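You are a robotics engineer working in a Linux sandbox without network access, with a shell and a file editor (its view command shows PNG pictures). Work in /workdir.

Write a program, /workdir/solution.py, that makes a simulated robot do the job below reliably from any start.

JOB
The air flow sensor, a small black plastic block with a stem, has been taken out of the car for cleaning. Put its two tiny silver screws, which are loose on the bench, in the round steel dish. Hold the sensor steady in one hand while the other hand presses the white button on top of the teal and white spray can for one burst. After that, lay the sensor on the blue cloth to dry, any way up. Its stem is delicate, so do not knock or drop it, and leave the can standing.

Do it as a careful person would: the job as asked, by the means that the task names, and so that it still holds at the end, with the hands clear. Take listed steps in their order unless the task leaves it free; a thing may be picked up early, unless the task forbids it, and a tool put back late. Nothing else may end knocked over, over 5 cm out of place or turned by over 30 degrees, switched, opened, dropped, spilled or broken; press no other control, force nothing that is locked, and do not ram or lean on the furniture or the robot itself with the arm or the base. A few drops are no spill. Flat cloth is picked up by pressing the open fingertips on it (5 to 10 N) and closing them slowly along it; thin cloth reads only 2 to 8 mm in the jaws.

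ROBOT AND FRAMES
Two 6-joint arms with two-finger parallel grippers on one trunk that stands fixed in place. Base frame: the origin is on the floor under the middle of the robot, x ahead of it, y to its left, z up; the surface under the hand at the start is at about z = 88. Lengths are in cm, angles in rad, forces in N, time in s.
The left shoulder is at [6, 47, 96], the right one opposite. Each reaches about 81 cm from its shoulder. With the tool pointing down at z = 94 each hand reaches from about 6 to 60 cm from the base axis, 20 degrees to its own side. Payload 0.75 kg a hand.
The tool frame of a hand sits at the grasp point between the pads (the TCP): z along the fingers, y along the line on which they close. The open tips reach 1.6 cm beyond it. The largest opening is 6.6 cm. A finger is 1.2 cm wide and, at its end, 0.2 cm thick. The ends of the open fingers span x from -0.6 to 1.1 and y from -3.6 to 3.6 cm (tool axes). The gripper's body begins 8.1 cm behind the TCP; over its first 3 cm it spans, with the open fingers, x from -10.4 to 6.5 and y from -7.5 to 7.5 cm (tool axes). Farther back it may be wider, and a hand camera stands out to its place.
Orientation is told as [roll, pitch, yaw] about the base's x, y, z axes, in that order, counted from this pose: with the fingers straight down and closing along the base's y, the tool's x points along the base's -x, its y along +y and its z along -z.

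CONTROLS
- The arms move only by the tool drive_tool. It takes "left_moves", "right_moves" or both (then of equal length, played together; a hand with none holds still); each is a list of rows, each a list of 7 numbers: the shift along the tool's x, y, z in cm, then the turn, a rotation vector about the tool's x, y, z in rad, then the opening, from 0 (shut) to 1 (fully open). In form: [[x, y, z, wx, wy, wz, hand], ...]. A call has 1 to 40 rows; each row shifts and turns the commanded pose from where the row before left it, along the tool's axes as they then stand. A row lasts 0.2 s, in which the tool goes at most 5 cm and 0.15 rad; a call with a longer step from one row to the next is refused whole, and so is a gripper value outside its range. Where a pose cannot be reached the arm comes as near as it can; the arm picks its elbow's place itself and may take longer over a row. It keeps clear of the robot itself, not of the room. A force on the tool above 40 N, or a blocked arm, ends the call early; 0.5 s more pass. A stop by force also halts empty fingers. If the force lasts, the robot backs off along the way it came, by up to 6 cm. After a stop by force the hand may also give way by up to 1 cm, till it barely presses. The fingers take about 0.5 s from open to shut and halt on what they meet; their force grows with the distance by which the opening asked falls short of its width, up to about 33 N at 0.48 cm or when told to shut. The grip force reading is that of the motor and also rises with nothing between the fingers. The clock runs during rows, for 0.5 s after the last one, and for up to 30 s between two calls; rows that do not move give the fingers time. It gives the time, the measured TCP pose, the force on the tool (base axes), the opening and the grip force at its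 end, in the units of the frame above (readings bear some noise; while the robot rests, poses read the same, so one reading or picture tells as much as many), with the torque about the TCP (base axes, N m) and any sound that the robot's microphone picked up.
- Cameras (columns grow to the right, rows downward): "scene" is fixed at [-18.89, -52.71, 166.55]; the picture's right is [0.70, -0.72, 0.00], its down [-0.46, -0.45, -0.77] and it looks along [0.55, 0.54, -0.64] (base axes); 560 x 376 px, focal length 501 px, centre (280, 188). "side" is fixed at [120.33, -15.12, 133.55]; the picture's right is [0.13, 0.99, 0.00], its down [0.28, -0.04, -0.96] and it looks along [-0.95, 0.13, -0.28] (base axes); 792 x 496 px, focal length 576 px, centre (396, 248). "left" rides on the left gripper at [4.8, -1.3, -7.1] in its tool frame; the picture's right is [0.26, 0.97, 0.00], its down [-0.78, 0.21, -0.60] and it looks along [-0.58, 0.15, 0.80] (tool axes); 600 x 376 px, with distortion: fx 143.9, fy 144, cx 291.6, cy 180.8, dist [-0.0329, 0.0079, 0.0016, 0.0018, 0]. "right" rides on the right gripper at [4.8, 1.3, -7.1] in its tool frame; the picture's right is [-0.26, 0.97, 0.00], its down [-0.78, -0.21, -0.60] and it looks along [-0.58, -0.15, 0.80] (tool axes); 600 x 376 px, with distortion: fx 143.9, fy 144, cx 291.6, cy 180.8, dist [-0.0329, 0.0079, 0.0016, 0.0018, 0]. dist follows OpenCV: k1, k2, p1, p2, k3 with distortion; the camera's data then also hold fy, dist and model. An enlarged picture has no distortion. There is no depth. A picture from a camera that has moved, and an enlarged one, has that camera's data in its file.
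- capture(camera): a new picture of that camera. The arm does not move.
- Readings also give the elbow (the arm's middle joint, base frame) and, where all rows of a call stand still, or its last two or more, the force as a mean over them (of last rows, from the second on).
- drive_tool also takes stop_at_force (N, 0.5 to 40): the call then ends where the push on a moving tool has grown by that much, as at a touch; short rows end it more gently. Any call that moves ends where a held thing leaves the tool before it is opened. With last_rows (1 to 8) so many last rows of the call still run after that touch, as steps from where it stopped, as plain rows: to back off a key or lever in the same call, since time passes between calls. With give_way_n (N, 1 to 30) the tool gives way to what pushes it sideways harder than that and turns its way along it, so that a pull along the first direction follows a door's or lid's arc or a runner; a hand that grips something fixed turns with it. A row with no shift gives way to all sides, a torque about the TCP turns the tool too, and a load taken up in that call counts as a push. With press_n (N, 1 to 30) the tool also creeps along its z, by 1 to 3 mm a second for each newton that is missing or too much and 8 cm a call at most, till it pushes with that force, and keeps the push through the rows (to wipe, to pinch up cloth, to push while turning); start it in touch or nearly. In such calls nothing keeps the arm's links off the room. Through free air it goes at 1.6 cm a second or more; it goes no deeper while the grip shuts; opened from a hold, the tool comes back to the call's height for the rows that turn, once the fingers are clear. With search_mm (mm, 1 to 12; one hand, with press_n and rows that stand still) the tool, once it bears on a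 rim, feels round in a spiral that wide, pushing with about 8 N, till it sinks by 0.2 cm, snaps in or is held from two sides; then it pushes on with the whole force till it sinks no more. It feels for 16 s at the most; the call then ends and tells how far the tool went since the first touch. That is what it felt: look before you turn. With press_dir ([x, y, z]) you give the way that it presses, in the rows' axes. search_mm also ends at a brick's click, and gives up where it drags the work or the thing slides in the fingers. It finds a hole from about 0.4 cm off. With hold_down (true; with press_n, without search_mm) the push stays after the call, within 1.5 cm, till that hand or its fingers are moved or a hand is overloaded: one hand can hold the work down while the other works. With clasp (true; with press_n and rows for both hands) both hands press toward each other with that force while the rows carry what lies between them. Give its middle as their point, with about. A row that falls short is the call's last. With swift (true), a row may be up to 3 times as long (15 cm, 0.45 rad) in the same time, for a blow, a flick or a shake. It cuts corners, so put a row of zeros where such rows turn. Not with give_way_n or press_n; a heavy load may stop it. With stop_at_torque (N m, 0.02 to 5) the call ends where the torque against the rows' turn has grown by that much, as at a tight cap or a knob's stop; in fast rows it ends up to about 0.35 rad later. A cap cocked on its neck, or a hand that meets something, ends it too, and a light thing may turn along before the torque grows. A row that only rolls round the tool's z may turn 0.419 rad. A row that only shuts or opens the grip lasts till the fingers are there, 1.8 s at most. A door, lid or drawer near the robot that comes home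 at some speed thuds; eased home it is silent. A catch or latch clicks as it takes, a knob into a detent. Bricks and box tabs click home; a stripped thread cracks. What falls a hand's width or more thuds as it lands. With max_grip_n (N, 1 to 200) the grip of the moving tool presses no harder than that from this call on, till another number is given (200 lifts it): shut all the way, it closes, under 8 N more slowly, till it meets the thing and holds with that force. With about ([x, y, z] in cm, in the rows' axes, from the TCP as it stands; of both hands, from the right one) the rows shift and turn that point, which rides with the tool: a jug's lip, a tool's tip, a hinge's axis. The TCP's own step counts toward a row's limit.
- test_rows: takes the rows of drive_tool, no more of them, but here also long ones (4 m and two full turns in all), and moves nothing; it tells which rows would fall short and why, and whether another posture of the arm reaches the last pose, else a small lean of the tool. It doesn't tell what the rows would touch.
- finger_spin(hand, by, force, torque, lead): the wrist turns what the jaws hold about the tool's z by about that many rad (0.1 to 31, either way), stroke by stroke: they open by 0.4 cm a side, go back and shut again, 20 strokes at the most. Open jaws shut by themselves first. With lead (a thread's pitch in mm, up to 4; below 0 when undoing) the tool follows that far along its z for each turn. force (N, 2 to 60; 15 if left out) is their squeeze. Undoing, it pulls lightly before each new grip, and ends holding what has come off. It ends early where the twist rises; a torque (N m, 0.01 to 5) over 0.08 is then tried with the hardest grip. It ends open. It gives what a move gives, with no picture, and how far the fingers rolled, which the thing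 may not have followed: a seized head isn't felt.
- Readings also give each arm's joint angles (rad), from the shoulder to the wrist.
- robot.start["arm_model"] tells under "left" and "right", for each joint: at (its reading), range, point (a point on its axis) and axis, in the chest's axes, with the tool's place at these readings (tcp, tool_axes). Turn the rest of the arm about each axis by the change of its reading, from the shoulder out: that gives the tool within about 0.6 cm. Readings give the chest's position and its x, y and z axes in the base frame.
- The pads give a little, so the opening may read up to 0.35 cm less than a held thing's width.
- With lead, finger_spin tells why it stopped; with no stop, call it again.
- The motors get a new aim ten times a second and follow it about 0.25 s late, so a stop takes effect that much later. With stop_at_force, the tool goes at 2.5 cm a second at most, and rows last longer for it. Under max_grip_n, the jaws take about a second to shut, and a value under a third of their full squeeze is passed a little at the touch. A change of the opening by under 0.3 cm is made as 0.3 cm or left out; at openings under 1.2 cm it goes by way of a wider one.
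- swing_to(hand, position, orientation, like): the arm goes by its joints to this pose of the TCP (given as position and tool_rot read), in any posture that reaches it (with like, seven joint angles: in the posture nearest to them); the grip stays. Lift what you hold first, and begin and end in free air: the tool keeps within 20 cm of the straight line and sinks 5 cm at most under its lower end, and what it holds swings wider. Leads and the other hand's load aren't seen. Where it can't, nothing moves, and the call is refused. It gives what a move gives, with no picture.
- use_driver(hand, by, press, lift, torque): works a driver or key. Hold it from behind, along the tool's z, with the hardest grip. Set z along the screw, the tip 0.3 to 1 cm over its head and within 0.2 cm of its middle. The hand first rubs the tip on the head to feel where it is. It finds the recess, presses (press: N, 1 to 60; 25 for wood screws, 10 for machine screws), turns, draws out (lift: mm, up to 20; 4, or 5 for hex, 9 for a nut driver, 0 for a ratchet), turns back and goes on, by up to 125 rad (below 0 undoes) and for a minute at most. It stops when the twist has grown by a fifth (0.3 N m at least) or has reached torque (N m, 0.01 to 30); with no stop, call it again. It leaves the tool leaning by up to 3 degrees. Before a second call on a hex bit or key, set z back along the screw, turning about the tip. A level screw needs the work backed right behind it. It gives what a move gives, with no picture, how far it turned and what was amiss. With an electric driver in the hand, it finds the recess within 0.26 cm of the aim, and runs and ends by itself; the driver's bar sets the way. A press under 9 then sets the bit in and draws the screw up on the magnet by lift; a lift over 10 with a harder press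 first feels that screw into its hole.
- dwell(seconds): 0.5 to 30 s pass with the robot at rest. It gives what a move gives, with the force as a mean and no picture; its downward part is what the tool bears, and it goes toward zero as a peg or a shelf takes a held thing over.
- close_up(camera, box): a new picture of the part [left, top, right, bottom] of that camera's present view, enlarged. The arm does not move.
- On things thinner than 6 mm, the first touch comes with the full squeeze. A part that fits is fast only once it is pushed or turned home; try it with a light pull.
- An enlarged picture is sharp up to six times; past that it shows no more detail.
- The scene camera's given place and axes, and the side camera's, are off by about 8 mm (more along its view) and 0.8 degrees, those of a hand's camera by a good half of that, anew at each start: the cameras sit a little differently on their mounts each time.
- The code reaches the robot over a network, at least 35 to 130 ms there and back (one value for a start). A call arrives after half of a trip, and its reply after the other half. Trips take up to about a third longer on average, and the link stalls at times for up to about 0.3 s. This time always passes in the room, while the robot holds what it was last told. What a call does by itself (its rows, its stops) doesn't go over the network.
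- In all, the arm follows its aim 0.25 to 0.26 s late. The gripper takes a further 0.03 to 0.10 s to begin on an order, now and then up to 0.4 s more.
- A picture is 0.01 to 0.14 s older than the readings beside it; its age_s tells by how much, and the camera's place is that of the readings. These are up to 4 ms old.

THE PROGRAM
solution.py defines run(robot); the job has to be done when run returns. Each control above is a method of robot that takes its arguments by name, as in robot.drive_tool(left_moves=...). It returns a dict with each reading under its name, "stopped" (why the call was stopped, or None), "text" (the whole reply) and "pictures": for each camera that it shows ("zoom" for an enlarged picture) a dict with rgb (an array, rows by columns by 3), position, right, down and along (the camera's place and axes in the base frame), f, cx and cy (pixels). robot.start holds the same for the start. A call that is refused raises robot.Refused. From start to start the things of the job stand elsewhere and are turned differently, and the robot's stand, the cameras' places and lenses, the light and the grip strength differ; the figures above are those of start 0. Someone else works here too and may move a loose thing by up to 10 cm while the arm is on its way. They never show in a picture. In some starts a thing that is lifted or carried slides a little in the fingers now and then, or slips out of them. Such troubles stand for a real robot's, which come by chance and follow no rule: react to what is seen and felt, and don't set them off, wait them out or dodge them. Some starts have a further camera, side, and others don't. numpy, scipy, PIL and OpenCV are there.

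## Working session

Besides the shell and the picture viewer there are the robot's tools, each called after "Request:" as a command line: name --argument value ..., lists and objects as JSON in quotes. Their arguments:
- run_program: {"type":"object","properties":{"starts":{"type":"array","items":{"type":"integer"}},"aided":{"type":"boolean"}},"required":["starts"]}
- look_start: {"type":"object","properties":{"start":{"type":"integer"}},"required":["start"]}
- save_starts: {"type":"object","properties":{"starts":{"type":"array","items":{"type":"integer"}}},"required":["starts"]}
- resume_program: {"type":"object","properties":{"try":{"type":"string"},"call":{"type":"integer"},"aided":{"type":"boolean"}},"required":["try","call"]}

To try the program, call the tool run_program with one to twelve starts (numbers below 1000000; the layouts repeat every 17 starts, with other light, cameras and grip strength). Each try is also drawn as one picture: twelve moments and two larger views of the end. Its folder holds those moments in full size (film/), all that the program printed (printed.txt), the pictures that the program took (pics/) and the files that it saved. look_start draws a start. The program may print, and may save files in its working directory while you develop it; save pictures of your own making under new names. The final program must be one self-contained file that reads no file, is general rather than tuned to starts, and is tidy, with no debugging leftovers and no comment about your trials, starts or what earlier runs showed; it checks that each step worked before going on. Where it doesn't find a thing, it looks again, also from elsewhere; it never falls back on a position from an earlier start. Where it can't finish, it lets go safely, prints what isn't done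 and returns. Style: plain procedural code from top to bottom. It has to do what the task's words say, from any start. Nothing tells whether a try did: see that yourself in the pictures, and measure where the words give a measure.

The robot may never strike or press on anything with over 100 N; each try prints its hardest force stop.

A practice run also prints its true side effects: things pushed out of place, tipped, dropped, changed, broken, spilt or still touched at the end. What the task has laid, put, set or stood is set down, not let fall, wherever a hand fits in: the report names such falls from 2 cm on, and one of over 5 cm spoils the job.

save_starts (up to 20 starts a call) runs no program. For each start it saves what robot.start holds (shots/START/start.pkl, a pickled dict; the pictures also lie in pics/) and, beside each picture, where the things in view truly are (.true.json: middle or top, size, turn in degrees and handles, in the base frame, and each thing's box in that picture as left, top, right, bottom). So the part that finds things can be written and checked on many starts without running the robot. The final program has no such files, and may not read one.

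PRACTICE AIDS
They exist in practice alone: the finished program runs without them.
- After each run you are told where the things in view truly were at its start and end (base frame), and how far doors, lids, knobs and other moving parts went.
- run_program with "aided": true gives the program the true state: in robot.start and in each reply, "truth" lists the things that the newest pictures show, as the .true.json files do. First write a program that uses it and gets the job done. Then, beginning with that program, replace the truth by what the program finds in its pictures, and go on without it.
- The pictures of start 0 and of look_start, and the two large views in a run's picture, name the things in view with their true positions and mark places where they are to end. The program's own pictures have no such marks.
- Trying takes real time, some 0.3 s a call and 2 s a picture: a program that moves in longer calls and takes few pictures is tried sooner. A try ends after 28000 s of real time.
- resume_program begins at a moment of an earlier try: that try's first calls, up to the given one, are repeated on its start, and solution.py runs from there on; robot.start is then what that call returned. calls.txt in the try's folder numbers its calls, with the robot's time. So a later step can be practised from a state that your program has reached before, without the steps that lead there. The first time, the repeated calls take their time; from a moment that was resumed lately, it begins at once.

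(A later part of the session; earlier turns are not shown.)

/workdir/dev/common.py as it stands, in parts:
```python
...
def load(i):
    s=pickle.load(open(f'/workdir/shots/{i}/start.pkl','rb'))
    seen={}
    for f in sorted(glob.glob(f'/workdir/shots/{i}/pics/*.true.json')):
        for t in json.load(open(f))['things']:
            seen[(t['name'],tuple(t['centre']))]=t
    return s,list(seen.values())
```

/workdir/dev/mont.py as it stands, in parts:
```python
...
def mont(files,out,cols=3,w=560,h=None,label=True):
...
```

View /workdir/dev/m.png

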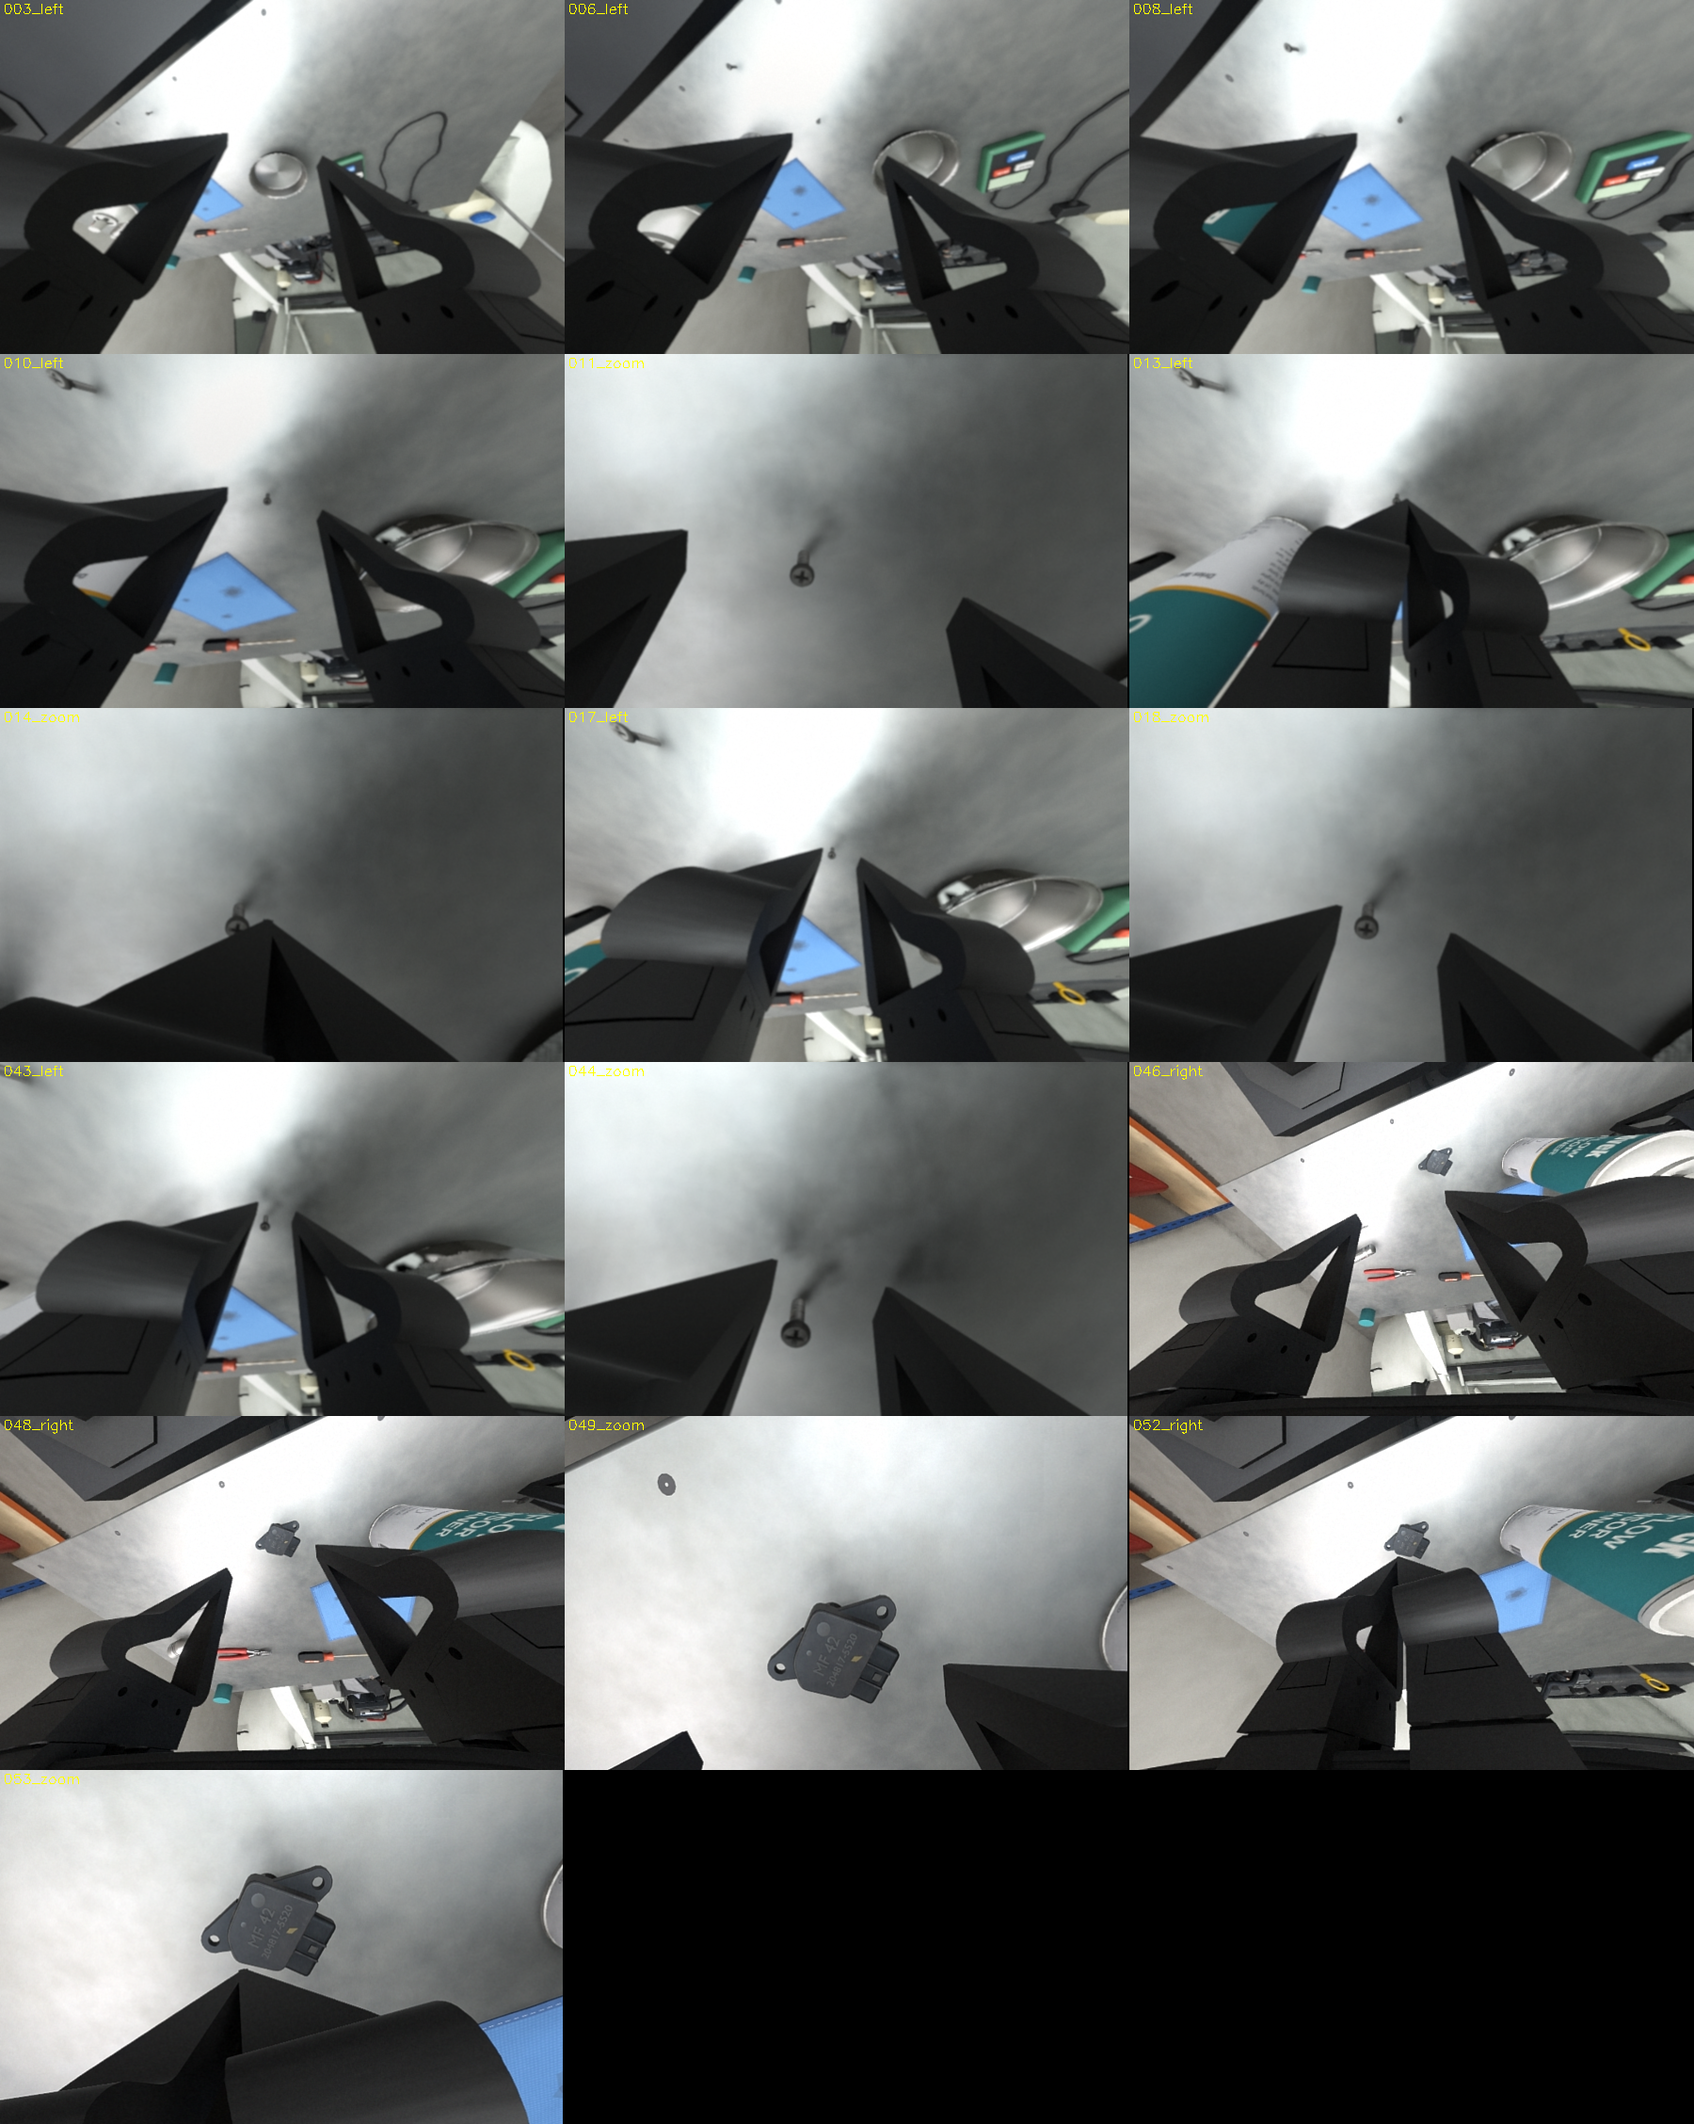

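```bash
cd /workdir/dev; cat > kin.py <<'E'
import numpy as np
from scipy.spatial.transform import Rotation as Rot
R0=np.diag([-1.,1.,-1.])
def rmat(rpy): return Rot.from_euler('xyz',rpy).as_matrix()@R0
def rv(w): return Rot.from_rotvec(w).as_matrix()
J=[0,1,3,4,5,6]
def model(s,h):
    m=s['arm_model'][h]; c=np.array(s['chest position'])
    ax=np.array(m['axis'])[J]; ax/=np.linalg.norm(ax,axis=1)[:,None]
    return dict(at=np.array(m['at'])[J],axis=ax,point=np.array(m['point'])[J]+c,tcp=np.array(m['tcp'])+c,R=np.array(m['tool_axes']).T,range=np.array(m['range'])[J])
def fk(m,q,full=False):
    R=np.eye(3); t=np.zeros(3); P=[];A=[]
    for i in range(6):
        P.append(R@m['point'][i]+t); A.append(R@m['axis'][i])
        Ri=rv(m['axis'][i]*(q[i]-m['at'][i]))
        t=t+R@(m['point'][i]-Ri@m['point'][i]); R=R@Ri
    p=R@m['tcp']+t; RR=R@m['R']
    if full: return p,RR,np.array(P),np.array(A)
    return p,RR
def ik(m,p,R,q):
    q=np.array(q,float)
    for _ in range(100):
        pp,RR,P,A=fk(m,q,True)
        e=np.r_[p-pp,20*Rot.from_matrix(R@RR.T).as_rotvec()]
        if np.linalg.norm(e)<1e-4: break
        Jm=np.vstack([np.cross(A,pp-P).T,20*A.T])
        d=np.linalg.solve(Jm.T@Jm+0.05*np.eye(6),Jm.T@e); q+=d*min(1,0.3/np.abs(d).max())
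    return q
E
python3 -c "
from kin import *; from common import *
import re
np.set_printoptions(precision=3,suppress=True,linewidth=200)
s,T=load(0)
L=[r for r in pickle.load(open('../runs/003_start0/log.pkl','rb')) if 'time_s' in r]
C=[l for l in open('../runs/003_start0/printed.txt') if ' cmd [' in l]
for r,l in zip(L,C):
    h=l.split()[0]; p=np.array(re.search(r'\[(.*?)\]',l).group(1).split(),float)
    m=model(s,h); q=np.array(r[h+'_joint angles'])[J]
    pp,RR=fk(m,q)
    qc=ik(m,p,rmat([0,0,-0.7 if h=='left' else 0]),q)
    print(h,p,'fkerr',pp-r[h+'_position'],'q',q,'q-qc',q-qc)
"
```

```text
left [ 36.  20. 112.] fkerr [-0.035 -0.028 -0.029] q [ 0.737  0.182  1.145 -0.007  1.822  0.045] q-qc [ 0.004 -0.002  0.013 -0.007 -0.005  0.013]
left [ 36.  20. 112.] fkerr [ 0.    -0.003 -0.035] q [ 0.738  0.185  1.14  -0.007  1.822  0.045] q-qc [ 0.005  0.001  0.008 -0.007 -0.005  0.013]
left [ 37.7   5.  105. ] fkerr [0.023 0.031 0.019] q [ 0.923  0.735  0.482 -0.007  1.932  0.218] q-qc [-0.001 -0.008  0.027 -0.007 -0.012 -0.006]
left [ 37.7   1.  100. ] fkerr [ 0.05   0.034 -0.028] q [ 0.958  0.902  0.307 -0.007  1.941  0.253] q-qc [-0.009 -0.109  0.194 -0.007 -0.078 -0.014]
left [37.7  1.  95. ] fkerr [ 0.068  0.03  -0.014] q [ 0.958  0.836  0.688 -0.007  1.669  0.253] q-qc [-0.009  0.015  0.035 -0.007  0.001 -0.014]
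left [37.7  1.  95. ] fkerr [ 0.065  0.034 -0.027] q [ 0.958  0.833  0.693 -0.007  1.665  0.257] q-qc [-0.009  0.012  0.04  -0.007 -0.003 -0.01 ]
left [37.7  1.  95. ] fkerr [ 0.067  0.05  -0.025] q [ 0.958  0.831  0.695 -0.007  1.665  0.257] q-qc [-0.009  0.01   0.042 -0.007 -0.003 -0.01 ]
left [37.8  1.  95. ] fkerr [ 0.067  0.06  -0.055] q [ 0.958  0.831  0.695 -0.007  1.665  0.257] q-qc [-0.008  0.006  0.05  -0.007 -0.007 -0.008]
left [37.9  1.  95. ] fkerr [ 0.036  0.014 -0.014] q [ 0.958  0.831  0.679 -0.007  1.672  0.257] q-qc [-0.007  0.001  0.042 -0.007 -0.004 -0.007]
left [38.  1. 95.] fkerr [ 0.014  0.017 -0.004] q [ 0.958  0.831  0.677 -0.007  1.674  0.257] q-qc [-0.005 -0.003  0.048 -0.007 -0.005 -0.005]
left [38.1  1.  95. ] fkerr [ 0.014  0.021 -0.054] q [ 0.956  0.831  0.677 -0.007  1.674  0.255] q-qc [-0.006 -0.007  0.056 -0.007 -0.009 -0.006]
left [38.3  1.  95. ] fkerr [-0.027 -0.036  0.009] q [ 0.955  0.831  0.661 -0.007  1.681  0.251] q-qc [-0.004 -0.017  0.058 -0.007 -0.01  -0.007]
left [38.5  1.  95. ] fkerr [0.048 0.035 0.02 ] q [ 0.951  0.831  0.639 -0.007  1.691  0.25 ] q-qc [-0.005 -0.026  0.054 -0.007 -0.009 -0.005]
left [38.3  1.  95. ] fkerr [ 0.036  0.037 -0.034] q [ 0.951  0.831  0.651 -0.009  1.688  0.25 ] q-qc [-0.008 -0.017  0.048 -0.009 -0.003 -0.008]
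left [38.1  1.  95. ] fkerr [-0.034 -0.029 -0.011] q [ 0.953  0.831  0.661 -0.009  1.681  0.25 ] q-qc [-0.009 -0.007  0.04  -0.009 -0.002 -0.011]
left [37.9  1.  95. ] fkerr [ 0.026 -0.011  0.007] q [ 0.955  0.829  0.679 -0.009  1.672  0.251] q-qc [-0.01  -0.001  0.042 -0.009 -0.004 -0.013]
left [37.7  1.  95. ] fkerr [ 0.049  0.037 -0.014] q [ 0.956  0.829  0.691 -0.009  1.669  0.253] q-qc [-0.011  0.008  0.038 -0.009  0.001 -0.014]
left [37.7  1.  94.9] fkerr [ 0.035 -0.034  0.084] q [ 0.958  0.827  0.691 -0.009  1.667  0.255] q-qc [-0.009  0.007  0.033 -0.009  0.003 -0.012]
left [37.7  1.  94.8] fkerr [-0.013  0.041  0.018] q [ 0.958  0.827  0.7   -0.009  1.662  0.255] q-qc [-0.009  0.007  0.038 -0.009  0.002 -0.012]
left [37.7  1.  94.7] fkerr [-0.039 -0.017 -0.004] q [ 0.96   0.827  0.702 -0.009  1.658  0.257] q-qc [-0.007  0.008  0.035 -0.009  0.002 -0.01 ]
left [37.7  1.  94.6] fkerr [-0.045 -0.014  0.023] q [ 0.96   0.826  0.709 -0.009  1.653  0.257] q-qc [-0.007  0.008  0.038 -0.009  0.001 -0.01 ]
left [37.7  1.  94.4] fkerr [-0.044 -0.022 -0.034] q [ 0.96   0.826  0.719 -0.009  1.646  0.257] q-qc [-0.007  0.009  0.039 -0.009  0.001 -0.01 ]
left [37.7  1.  94.2] fkerr [ 0.017 -0.016 -0.055] q [ 0.96   0.826  0.724 -0.01   1.639  0.257] q-qc [-0.007  0.01   0.035 -0.01   0.002 -0.01 ]
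left [37.7  1.  94.4] fkerr [ 0.017 -0.006 -0.075] q [ 0.96   0.826  0.724 -0.01   1.639  0.257] q-qc [-0.007  0.009  0.044 -0.01  -0.006 -0.01 ]
left [37.7  1.  94.6] fkerr [-0.016 -0.006 -0.076] q [ 0.96   0.826  0.714 -0.01   1.648  0.257] q-qc [-0.007  0.008  0.043 -0.01  -0.004 -0.01 ]
left [37.7  1.  94.8] fkerr [-0.004 -0.015 -0.005] q [ 0.96   0.824  0.714 -0.01   1.649  0.257] q-qc [-0.007  0.004  0.052 -0.01  -0.011 -0.01 ]
left [37.7  1.  95. ] fkerr [ 0.009 -0.042  0.008] q [ 0.96   0.824  0.71  -0.01   1.656  0.257] q-qc [-0.007  0.003  0.057 -0.01  -0.012 -0.01 ]
left [37.7  1.  92. ] fkerr [ 0.05  -0.007  0.048] q [ 0.96   0.82   0.801 -0.01   1.564  0.258] q-qc [-0.007  0.007  0.032 -0.01   0.003 -0.009]
right [ 31.7 -35.  110. ] fkerr [ 0.    -0.009  0.032] q [ 0.436 -0.255  1.689 -0.005  1.693  0.435] q-qc [-0.001 -0.012 -0.01  -0.005  0.007 -0.001]
right [ 31.7 -29.6 102. ] fkerr [ 0.035 -0.027  0.002] q [ 0.595 -0.169  1.88  -0.009  1.419  0.595] q-qc [ 0.    -0.018  0.006 -0.009  0.     0.001]
right [ 31.7 -29.6 102. ] fkerr [ 0.005  0.031 -0.004] q [ 0.597 -0.161  1.881 -0.009  1.417  0.597] q-qc [ 0.002 -0.01   0.007 -0.009 -0.002  0.003]
```

```bash
cd /workdir/dev; cat > truepose.py <<'E'
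from kin import *; from common import *
from scipy.optimize import least_squares
def camR(p): 
    M=np.array([p['right'],p['down'],p['along']]).T
    u,_,v=np.linalg.svd(M); return u@v
def corners(t):
    if 'corners' in t: return np.array(t['corners'])
    if 'size' not in t: return None
    c=np.array([[a,b,d] for a in(-.5,.5) for b in(-.5,.5) for d in(-.5,.5)])*t['size']
    return c@rv([0,0,np.radians(t['yaw'])]).T+t['centre']
def project(p,pos,R,X,dist=True):
    d=(X-pos)@R; x=d[:,0]/d[:,2]; y=d[:,1]/d[:,2]
    if dist and 'dist' in p:
        k1,k2,p1,p2,_=p['dist']; r=x*x+y*y; k=1+k1*r+k2*r*r
        x,y=x*k+2*p1*x*y+p2*(r+2*x*x), y*k+p1*(r+2*y*y)+2*p2*x*y
    return np.c_[p['cx']+p['f']*x,p['cy']+p.get('fy',p['f'])*y]
def fit(p,T,dist=True,verbose=False,names=None):
    R=camR(p); pos=np.array(p['position'])
    T=[t for t in T if 'box' in t and (names is None or t['name'] in names) and ('size' in t or 'corners' in t)]
    def res(x):
        out=[]
        for t in T:
            uv=project(p,pos+x[:3],rv(x[3:])@R,corners(t),dist)
            out.append(np.r_[uv.min(0),uv.max(0)]-t['box'])
        return np.r_[np.ravel(out),x[:3]*0.1]
    r=least_squares(res,np.zeros(6),loss='soft_l1')
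    if verbose:
        for t,e in zip(T,r.fun[:-3].reshape(-1,4)): print('   ',t['name'],t['box'],e.round(1))
    return r.x,np.median(np.abs(r.fun[:-3])),len(T)
if __name__=='__main__':
    np.set_printoptions(precision=2,suppress=True,linewidth=200)
    L=[r for r in pickle.load(open('../runs/003_start0/log.pkl','rb')) if 'pictures' in r and r['pictures']]
    for i,r in enumerate(L):
        for c,p in r['pictures'].items():
            if c=='zoom': continue
            for d in (True,False):
                x,e,n=fit(p,r['truth'],d,verbose=i==1)
                print(c,d,p['position'],x[:3],np.degrees(x[3:]),round(e,2),n)
E
python3 truepose.py
```

```text
left True [ 31.44  21.9  118.85] [0. 0. 0.] [0. 0. 0.] nan 0
left False [ 31.44  21.9  118.85] [0. 0. 0.] [0. 0. 0.] nan 0
left True [ 33.27   7.12 111.76] [0. 0. 0.] [0. 0. 0.] nan 0
left False [ 33.27   7.12 111.76] [0. 0. 0.] [0. 0. 0.] nan 0
left True [ 33.24   3.96 107.71] [0. 0. 0.] [0. 0. 0.] nan 0
left False [ 33.24   3.96 107.71] [0. 0. 0.] [0. 0. 0.] nan 0
left True [ 33.47   3.68 100.39] [0. 0. 0.] [0. 0. 0.] nan 0
left False [ 33.47   3.68 100.39] [0. 0. 0.] [0. 0. 0.] nan 0
left True [ 33.48   3.64 100.46] [0. 0. 0.] [0. 0. 0.] nan 0
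left False [ 33.48   3.64 100.46] [0. 0. 0.] [0. 0. 0.] nan 0
left True [ 33.47   3.66 100.49] [0. 0. 0.] [0. 0. 0.] nan 0
left False [ 33.47   3.66 100.49] [0. 0. 0.] [0. 0. 0.] nan 0
left True [33.34  3.78 97.77] [0. 0. 0.] [0. 0. 0.] nan 0
left False [33.34  3.78 97.77] [0. 0. 0.] [0. 0. 0.] nan 0
right True [ 26.72 -33.79 117.64] [0. 0. 0.] [0. 0. 0.] nan 0
right False [ 26.72 -33.79 117.64] [0. 0. 0.] [0. 0. 0.] nan 0
right True [ 26.69 -28.53 109.43] [0. 0. 0.] [0. 0. 0.] nan 0
right False [ 26.69 -28.53 109.43] [0. 0. 0.] [0. 0. 0.] nan 0
right True [ 26.75 -28.46 109.2 ] [0. 0. 0.] [0. 0. 0.] nan 0
right False [ 26.75 -28.46 109.2 ] [0. 0. 0.] [0. 0. 0.] nan 0
numpy/_core/fromnumeric.py:3860: RuntimeWarning: Mean of empty slice.
  return _methods._mean(a, axis=axis, dtype=dtype,
numpy/_core/_methods.py:144: RuntimeWarning: invalid value encountered in scalar divide
  ret = ret.dtype.type(ret / rcount)
```

```bash
cd /workdir/dev; python3 -c "
from truepose import *
np.set_printoptions(precision=2,suppress=True,linewidth=200)
L=[r for r in pickle.load(open('../runs/003_start0/log.pkl','rb')) if 'pictures' in r and r['pictures']]
print(L[2]['truth'][:3]); print([k for k in L[2]['pictures']['left']])
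for i in (0,1,2):
  s,_=load(i)
  for c in s['pictures']:
    T=json.load(open(f'../shots/{i}/pics/000_{c}.true.json'))['things']
    x,e,n=fit(s['pictures'][c],T,True,i==0 and c=='right'); print(i,c,x[:3],np.degrees(x[3:]),round(e,2),n)
" 2>&1 | cut -c1-900
```

```text
[{'name': 'cross-head screw', 'centre': [26.1, -5.8, 88.9], 'size': [0.7, 0.6, 1.7], 'yaw': -79.0, 'tilt': 0, 'foot_top_z': [88.0, 89.7]}, {'name': 'steel parts dish', 'centre': [52.2, 12.6, 90.1], 'size': [15.0, 14.6, 4.2], 'yaw': 128.0, 'tilt': 0, 'foot_top_z': [88.0, 92.2]}, {'name': 'cross-head screw', 'centre': [37.7, 1.0, 88.9], 'size': [0.7, 0.6, 1.7], 'yaw': -1.0, 'tilt': 0, 'foot_top_z': [88.0, 89.7]}]
['position', 'right', 'down', 'along', 'f', 'cx', 'cy', 'fy', 'dist', 'model', 'age_s', 'rgb']
0 scene [-4.29  9.8  14.71] [-5.02  3.01 -3.25] 2.31 6
    cross-head screw [527, -16, 553, -1] [-4.6  0.1 -1.5  2.3]
    steel parts dish [575, 108, 632, 132] [-90.4 -47.5   0.2  26.1]
    air flow sensor [365, 80, 400, 108] [-7.7 -9.2 10.2  5.6]
    shop cloth [394, 112, 474, 194] [-13.   -7.4 -10.7  -8.1]
    cross-head screwdriver [245, 159, 301, 187] [ -0.4 -10.3   6.    0.5]
    torch [251, 179, 303, 213] [ 3.1 -9.1  6.  -3. ]
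    sensor cleaner can [433, 48, 640, 122] [-7.4  1.9 73.7 21.2]
    pliers [287, 206, 338, 220] [  1.1 -11.7  -0.9  -7.9]
0 right [-4.66 -2.36 -0.71] [ 3.83 -5.88 -2.91] 7.41 8
0 left [-13.75  23.27  31.14] [-5.4  14.36 13.08] 16.53 5
0 side [ 3.91 -0.39 -3.56] [0.96 3.59 0.58] 5.1 7
1 scene [-4.69  2.41  2.92] [ 1.35 -0.82  1.4 ] 2.09 7
1 right [-5.98 -2.43 -0.18] [  3.22 -10.55  -2.54] 8.07 7
1 left [-0.98  3.09  0.5 ] [ -7.87 -12.49  -7.84] 23.31 6
1 side [ 7.12 -0.01 -1.41] [-0.09  2.73 -1.85] 5.05 7
2 scene [-11.84 -11.81   4.57] [ 5.11 -6.32 -1.06] 3.11 6
2 right [-9.95 -0.11  1.25] [ -6.4  -16.53   2.54] 7.47 6
2 left [ 2.46 14.04 -5.43] [-11.22   3.66  -2.59] 0.59 3
2 side [14.05 -4.    0.21] [ 1.93  4.02 -4.62] 4.31 6
```

```bash
cd /workdir/dev; cat > overlay.py <<'E'
from truepose import *
def circle(c,r,z,n=60):
    a=np.linspace(0,2*np.pi,n); return np.c_[c[0]+r*np.cos(a),c[1]+r*np.sin(a),np.full(n,z)]
def draw(p,T,pos=None,R=None,scale=1):
    im=cv2.resize(p['rgb'][:,:,::-1].copy(),None,fx=scale,fy=scale,interpolation=cv2.INTER_CUBIC)
    pos=np.array(p['position']) if pos is None else pos; R=camR(p) if R is None else R
    def poly(X,col,closed=False):
        X=np.array(X,float)
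        X=np.vstack([np.linspace(a,b,6) for a,b in zip(X[:-1],X[1:])])
        d=(X-pos)@R; ok=(d[:,2]>0.3)&(np.hypot(d[:,0],d[:,1])<2.6*d[:,2])
        uv=project(p,pos,R,X)*scale-0.5
        for i in range(len(X)-1):
            if ok[i] and ok[i+1]: cv2.line(im,tuple((uv[i]*16).astype(int)),tuple((uv[i+1]*16).astype(int)),col,1,cv2.LINE_AA,4)
    for t in T:
        c=t['centre']
        if t['name']=='shop cloth': poly(t['corners']+t['corners'][:1],(0,0,255))
        if t['name']=='steel parts dish': poly(circle(c,7.4,92.2),(0,0,255))
        if t['name']=='cross-head screw': poly([[c[0],c[1],88],[c[0],c[1],89.7]],(0,0,255)); poly(circle(c,.35,89.6,12),(0,0,255))
        if t['name']=='sensor cleaner can': poly(circle(c,3.3,88),(0,0,255)); poly(circle(c,.65,108,20),(0,0,255))
        if t['name']=='air flow sensor':
            C=corners(t); poly(C[[1,3,7,5,1]],(0,0,255))
    return im
if __name__=='__main__':
    from mont import mont
    L=[r for r in pickle.load(open('../runs/003_start0/log.pkl','rb')) if 'pictures' in r and r['pictures']]
    s,T=load(0)
    P=[list(r['pictures'].values())[0] for r in L]
    mont([draw(P[i],T,scale=1.4) for i in (0,2,10,11,12,13)],'m.png',2,840)
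E
python3 overlay.py
```

```text
(no output)
```

View /workdir/dev/m.png

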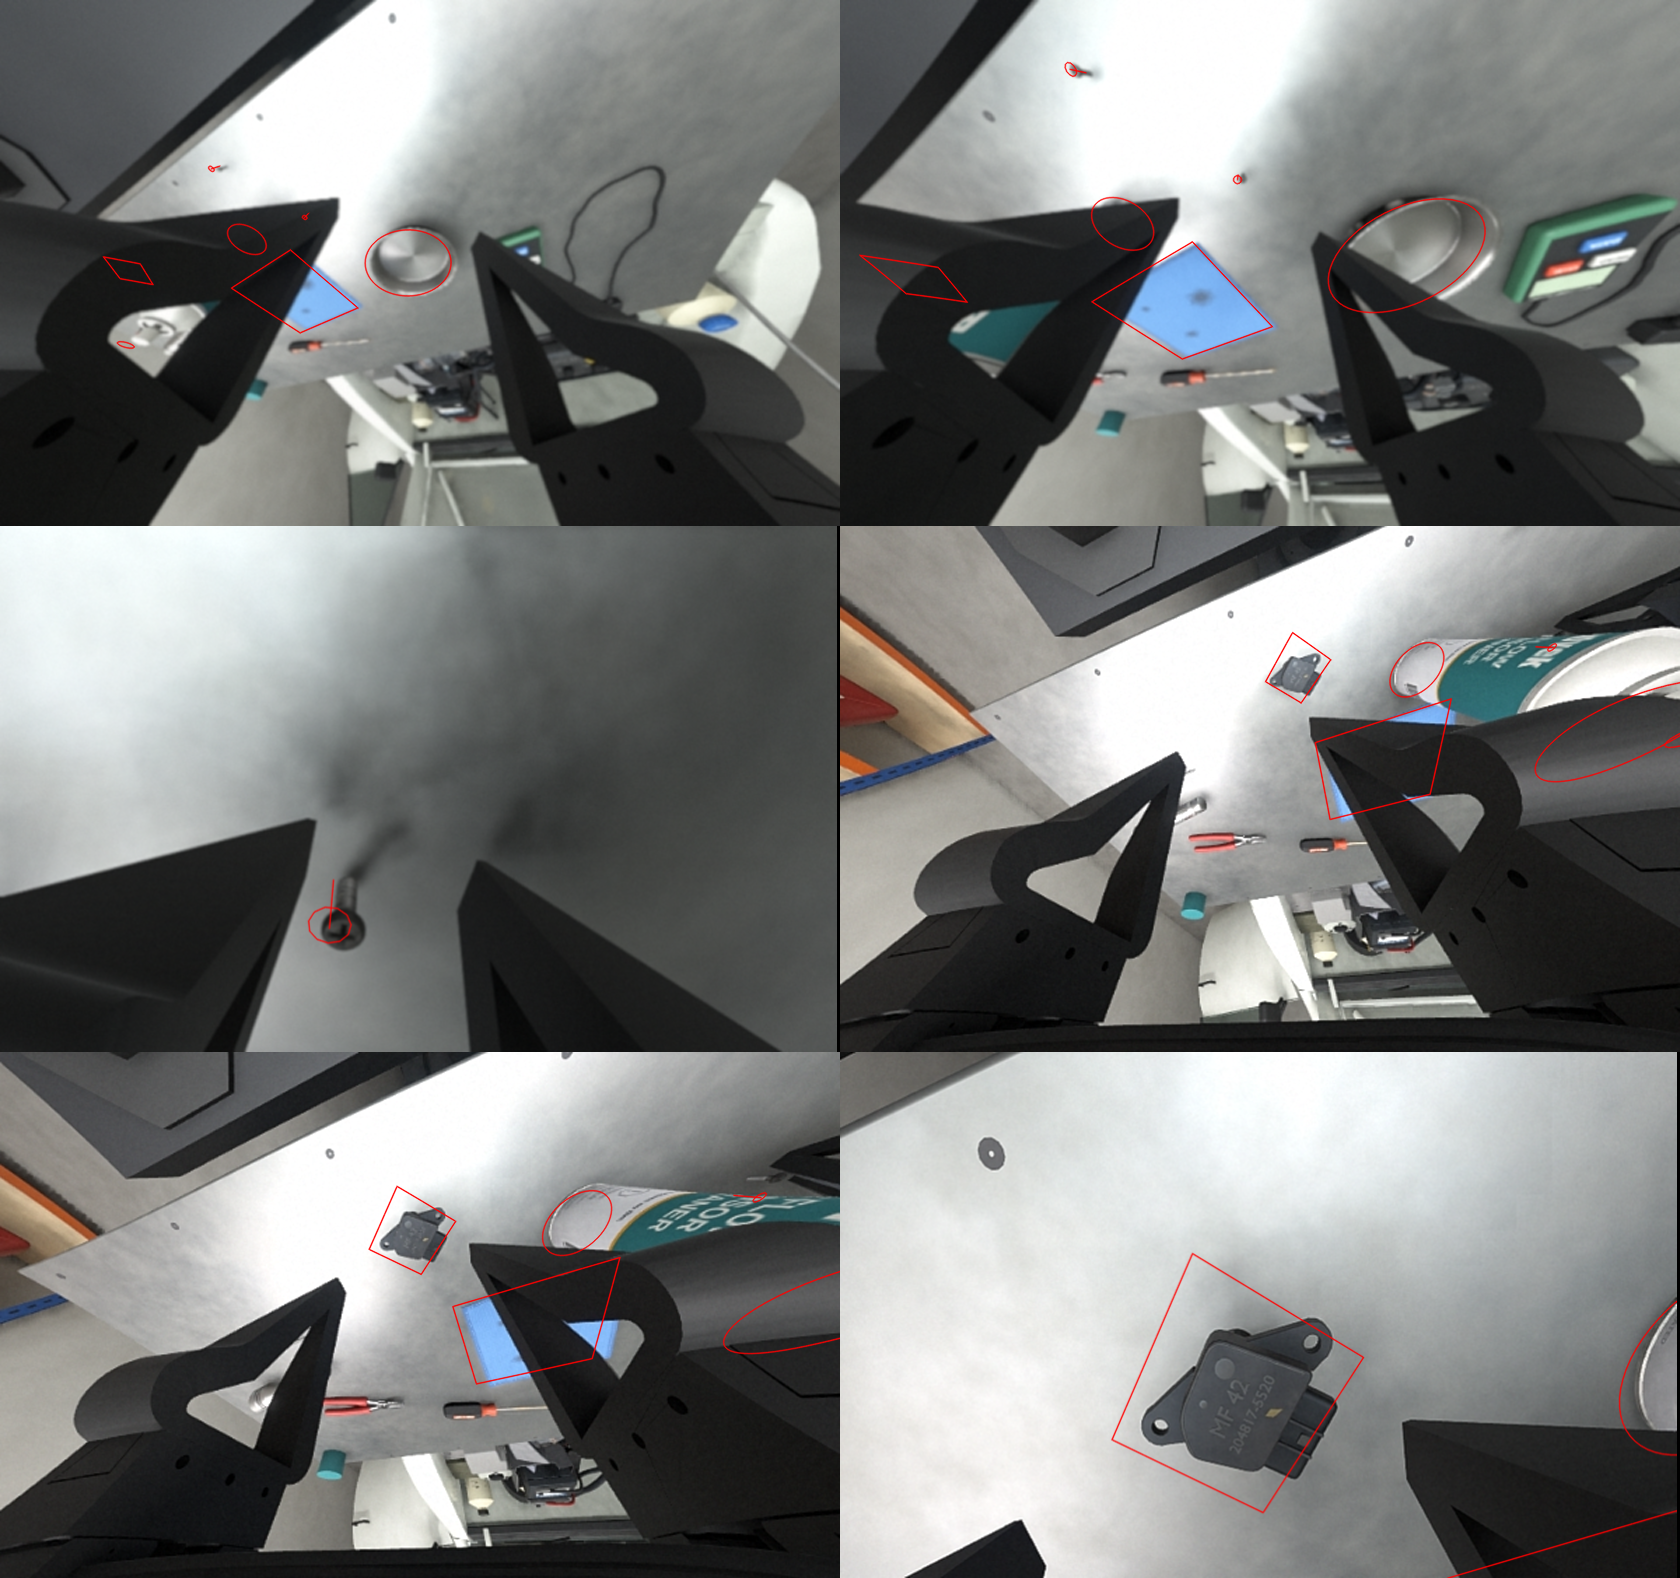

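```bash
cd /workdir/dev; python3 -c "
from overlay import *; from mont import mont
ims=[]
for i in range(1,13):
    s,T=load(i); h='right' if i%3 else 'left'
    p=s['pictures'][h]; ims.append(draw(p,T))
mont(ims,'m.png',3,600)
for i in range(17):
    s,T=load(i)
    for h in ('left','right'):
        p=s['pictures'][h]; R=rmat(s[h+'_tool_rot'])
        print(i,h,p['f'],p['cx'],p['cy'],p['dist'][:2],(R.T@(p['position']-s[h+'_position'])).round(2),(R.T@p['along']).round(3),p['rgb'].shape)
" | awk 'NR<9 || NR>30'
```

```text
0 left 143.9 291.6 180.8 [-0.0329  0.0079] [ 4.83 -1.31 -7.06] [-0.577  0.154  0.802] (376, 600, 3)
0 right 143.9 291.6 180.8 [-0.0329  0.0079] [ 4.78  1.35 -7.12] [-0.578 -0.152  0.802] (376, 600, 3)
1 left 143.9 291.6 180.8 [-0.0329  0.0079] [ 4.8  -1.34 -7.08] [-0.576  0.152  0.803] (376, 600, 3)
1 right 143.9 291.6 180.8 [-0.0329  0.0079] [ 4.84  1.33 -7.13] [-0.576 -0.154  0.803] (376, 600, 3)
2 left 143.9 291.6 180.8 [-0.0329  0.0079] [ 4.77 -1.23 -7.1 ] [-0.578  0.153  0.802] (376, 600, 3)
2 right 143.9 291.6 180.8 [-0.0329  0.0079] [ 4.84  1.25 -7.15] [-0.577 -0.152  0.802] (376, 600, 3)
3 left 143.9 291.6 180.8 [-0.0329  0.0079] [ 4.86 -1.28 -7.06] [-0.577  0.151  0.802] (376, 600, 3)
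3 right 143.9 291.6 180.8 [-0.0329  0.0079] [ 4.76  1.26 -7.13] [-0.577 -0.153  0.802] (376, 600, 3)
15 left 143.9 291.6 180.8 [-0.0329  0.0079] [ 4.79 -1.35 -7.12] [-0.577  0.152  0.803] (376, 600, 3)
15 right 143.9 291.6 180.8 [-0.0329  0.0079] [ 4.81  1.36 -7.13] [-0.576 -0.154  0.803] (376, 600, 3)
16 left 143.9 291.6 180.8 [-0.0329  0.0079] [ 4.8  -1.26 -7.07] [-0.575  0.154  0.803] (376, 600, 3)
16 right 143.9 291.6 180.8 [-0.0329  0.0079] [ 4.83  1.22 -7.13] [-0.577 -0.152  0.802] (376, 600, 3)
```

View /workdir/dev/m.png

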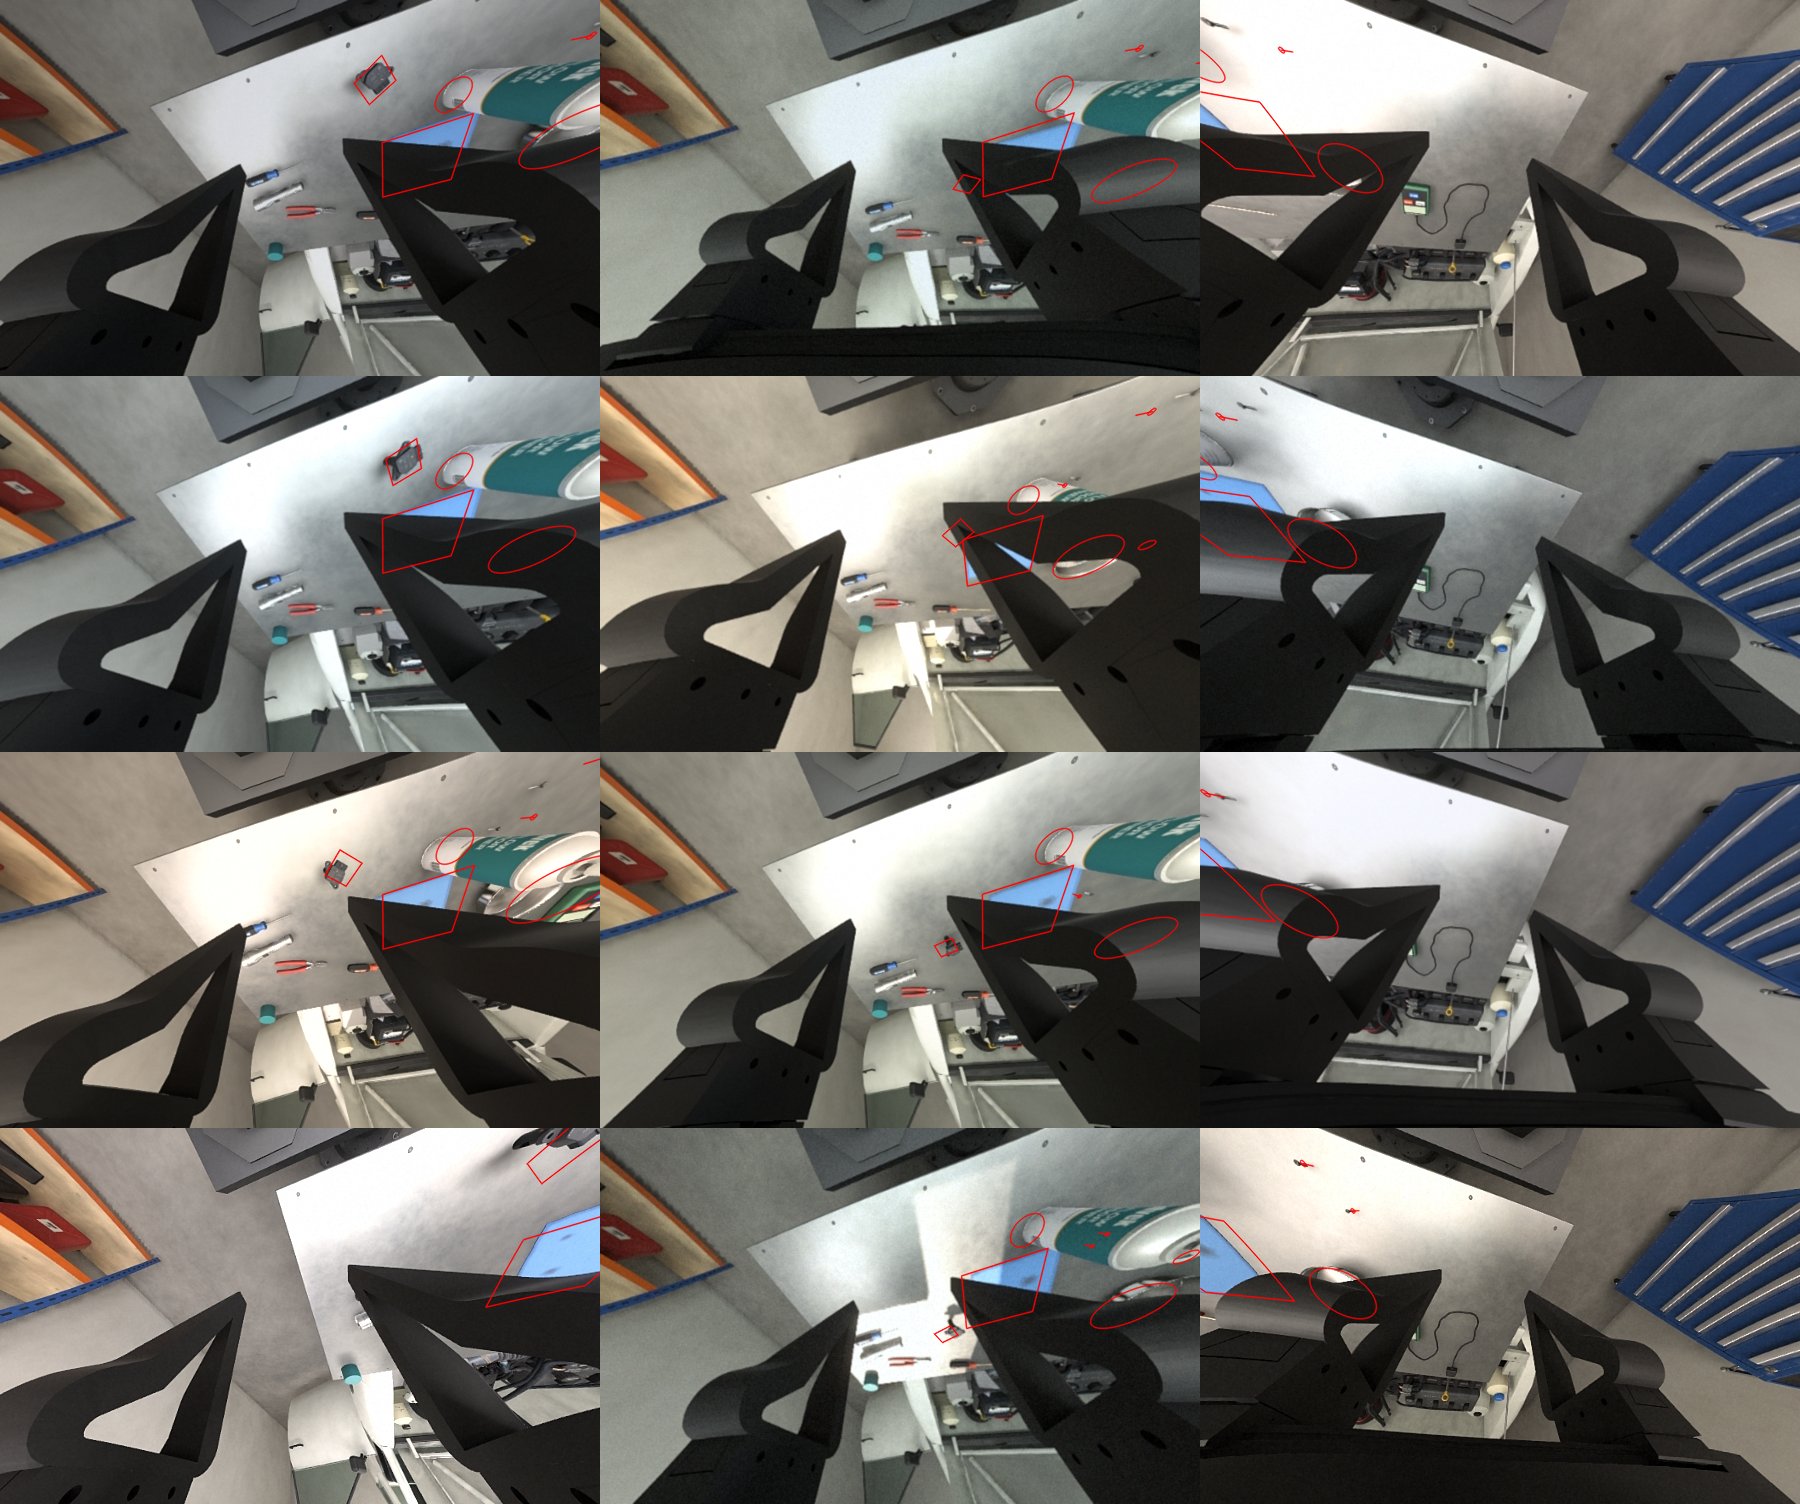

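```bash
cd /workdir; cat > dev/lib0.py <<'E'
import numpy as np, cv2, time, pickle
from scipy.spatial.transform import Rotation as Rot
DOWN=np.diag([-1.,1.,-1.])
SIDE={'left':-1,'right':1}
UPPER,FORE,HAND,BEND=30.59,30.0,19.97,0.1958
def ry(a): c,s=np.cos(a),np.sin(a); return np.array([[c,0,s],[0,1,0],[-s,0,c]])
def rz(a): c,s=np.cos(a),np.sin(a); return np.array([[c,-s,0],[s,c,0],[0,0,1]])
def rx(a): c,s=np.cos(a),np.sin(a); return np.array([[1,0,0],[0,c,-s],[0,s,c]])
def rmat(rpy): return Rot.from_euler('xyz',rpy).as_matrix()@DOWN
def shoulder(h): return np.array([6.,-47.*SIDE[h],96.])
def fk(h,q,full=False):
    s=SIDE[h]; B=rz(s*q[0]); S=shoulder(h)
    E=S+UPPER*(B@ry(q[1]+BEND))[:,2]; F=B@ry(q[1]+q[2]); W=E+FORE*F[:,2]
    G=F@rz(s*q[3]); R=G@ry(q[4])@rz(s*q[5]); p=W+HAND*R[:,2]
    if not full: return p,R
    A=np.array([[0,0,s],B[:,1],B[:,1],s*F[:,2],G[:,1],s*R[:,2]]); P=np.array([S,S,E,W,W,W])
    return p,R,np.vstack([np.cross(A,p-P).T/100,A.T])
def ik(h,p,R):
    s=SIDE[h]; d=p-HAND*R[:,2]-shoulder(h); L=np.linalg.norm(d)
    c=(L*L-UPPER**2-FORE**2)/(2*UPPER*FORE)
    if abs(c)>1: return None
    e=np.arccos(c); a=np.arctan2(np.hypot(d[0],d[1]),d[2])-np.arctan2(FORE*np.sin(e),UPPER+FORE*np.cos(e))
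    az=np.arctan2(d[1],d[0]); M=(rz(az)@ry(a+e)).T@R
    return np.array([s*az,a-BEND,e+BEND,s*np.arctan2(M[1,2],M[0,2]),np.arccos(np.clip(M[2,2],-1,1)),s*np.arctan2(M[2,1],-M[2,0])])
def jq(r,h): return np.array(r[h+'_joint angles'])[[0,1,3,4,5,6]]
LOG=[]; CMD={}; G={'left':1,'right':1}
def init(robot):
    global rb; rb=robot
    for h in SIDE: CMD[h]=[np.array(robot.start[h+'_position']),rmat(robot.start[h+'_tool_rot'])]
def go(h,p,R,g=None,hold=0,step=3,quiet=False,**k):
    if g is not None: G[h]=g
    g=G[h]
    p0,Rc=CMD[h]; p=np.array(p,float)
    w=Rot.from_matrix(Rc.T@R).as_rotvec()
    n=int(max(1,np.ceil(np.linalg.norm(p-p0)/step),np.ceil(np.linalg.norm(w)/0.12)))
    rows=[]
    for i in range(n):
        rows.append([*(Rc.T@(p-p0)/n),*(w/n),g]); Rc=Rc@Rot.from_rotvec(w/n).as_matrix()
    rows+=[[0,0,0,0,0,0,g]]*hold
    r=rb.drive_tool(**{h+'_moves':[list(map(float,x)) for x in rows]},**k)
    CMD[h]=[p,R]
    r['cmd']=(h,p,R); LOG.append(r)
    if not quiet: print(h,'cmd',p.round(2),'err',(np.array(r[h+'_position'])-p).round(2),'F',r[h+'_wrist_force'],'w',r[h+'_gripper_width'],r[h+'_grasp_force'],r['stopped'],r['time_s'])
    return r
def cap(h):
    r=rb.capture(camera=h); LOG.append(r); return r['pictures'][h]
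def zoom(h,b):
    r=rb.close_up(camera=h,box=[int(x) for x in b]); LOG.append(r); return r['pictures']['zoom']
def pix(p,X):
    d=np.array(X)-p['position']; z=d@p['along']; x=(d@p['right'])/z; y=(d@p['down'])/z
    r=x*x+y*y; k=1+p['dist'][0]*r+p['dist'][1]*r*r if 'dist' in p else 1
    return p['cx']+p['f']*x*k, p['cy']+p['f']*y*k
def zoom_at(c,p,X,hh):
    u,v=pix(p,X); H,W=p['rgb'].shape[:2]; w=hh*W/H
    u=np.clip(u,w,W-w); v=np.clip(v,hh,H-hh)
    return zoom(c,[u-w,v-hh,u+w,v+hh])
def save(): pickle.dump(LOG,open('log.pkl','wb'))
E
cat dev/lib0.py > solution.py; cat >> solution.py <<'E'
def run(robot):
    init(robot); s=robot.start; h='right'
    side=s['pictures']['side']
    for yaw in (0,np.pi/2,np.pi/4):
        P=np.array([45,-35,113.]); go(h,P,rmat([0,0,yaw]),hold=2)
        zoom_at('side',side,P+[0,0,12],125)
    S=np.array([31.7,-29.6,93.])
    for yaw,tilt,dist in [(0,0,7),(-0.75,0,5),(0,-0.6,7),(-0.9,-0.6,7),(-1.7,-0.5,7),(0.8,0.1,7),(-0.75,0.25,6)]:
        R=rz(yaw)@ry(tilt)@DOWN
        P=S-dist*R[:,2]-R[:,0]*1.5
        go(h,CMD[h][0]+[0,0,4],CMD[h][1]); go(h,P+[0,-2,4],R); go(h,P,R,hold=2)
        p=cap(h); zoom_at(h,p,S,40)
    go(h,[35,-45,108],DOWN)
    rng=np.random.default_rng(0)
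    for h in SIDE:
        for k in range(5):
            P=np.array([rng.uniform(28,58),-SIDE[h]*rng.uniform(32,50),rng.uniform(100,112)]); R=rz(rng.uniform(-.5,.5))@ry(rng.uniform(-0.7,0))@rx(rng.uniform(-.3,.3))@DOWN
            q=ik(h,P,R)
            if q is None or q[2]<0.6: continue
            go(h,P,R,quiet=True)
            sg=rng.choice([-1,1],6)
            for d in [0.04,0.03,0.02,0.01,0,-0.01,-0.02,-0.04,-0.02,0,0.01,0.02]:
                go(h,*fk(h,q+d*sg),quiet=True,hold=1)
    save()
E
```

```text
(no output)
```

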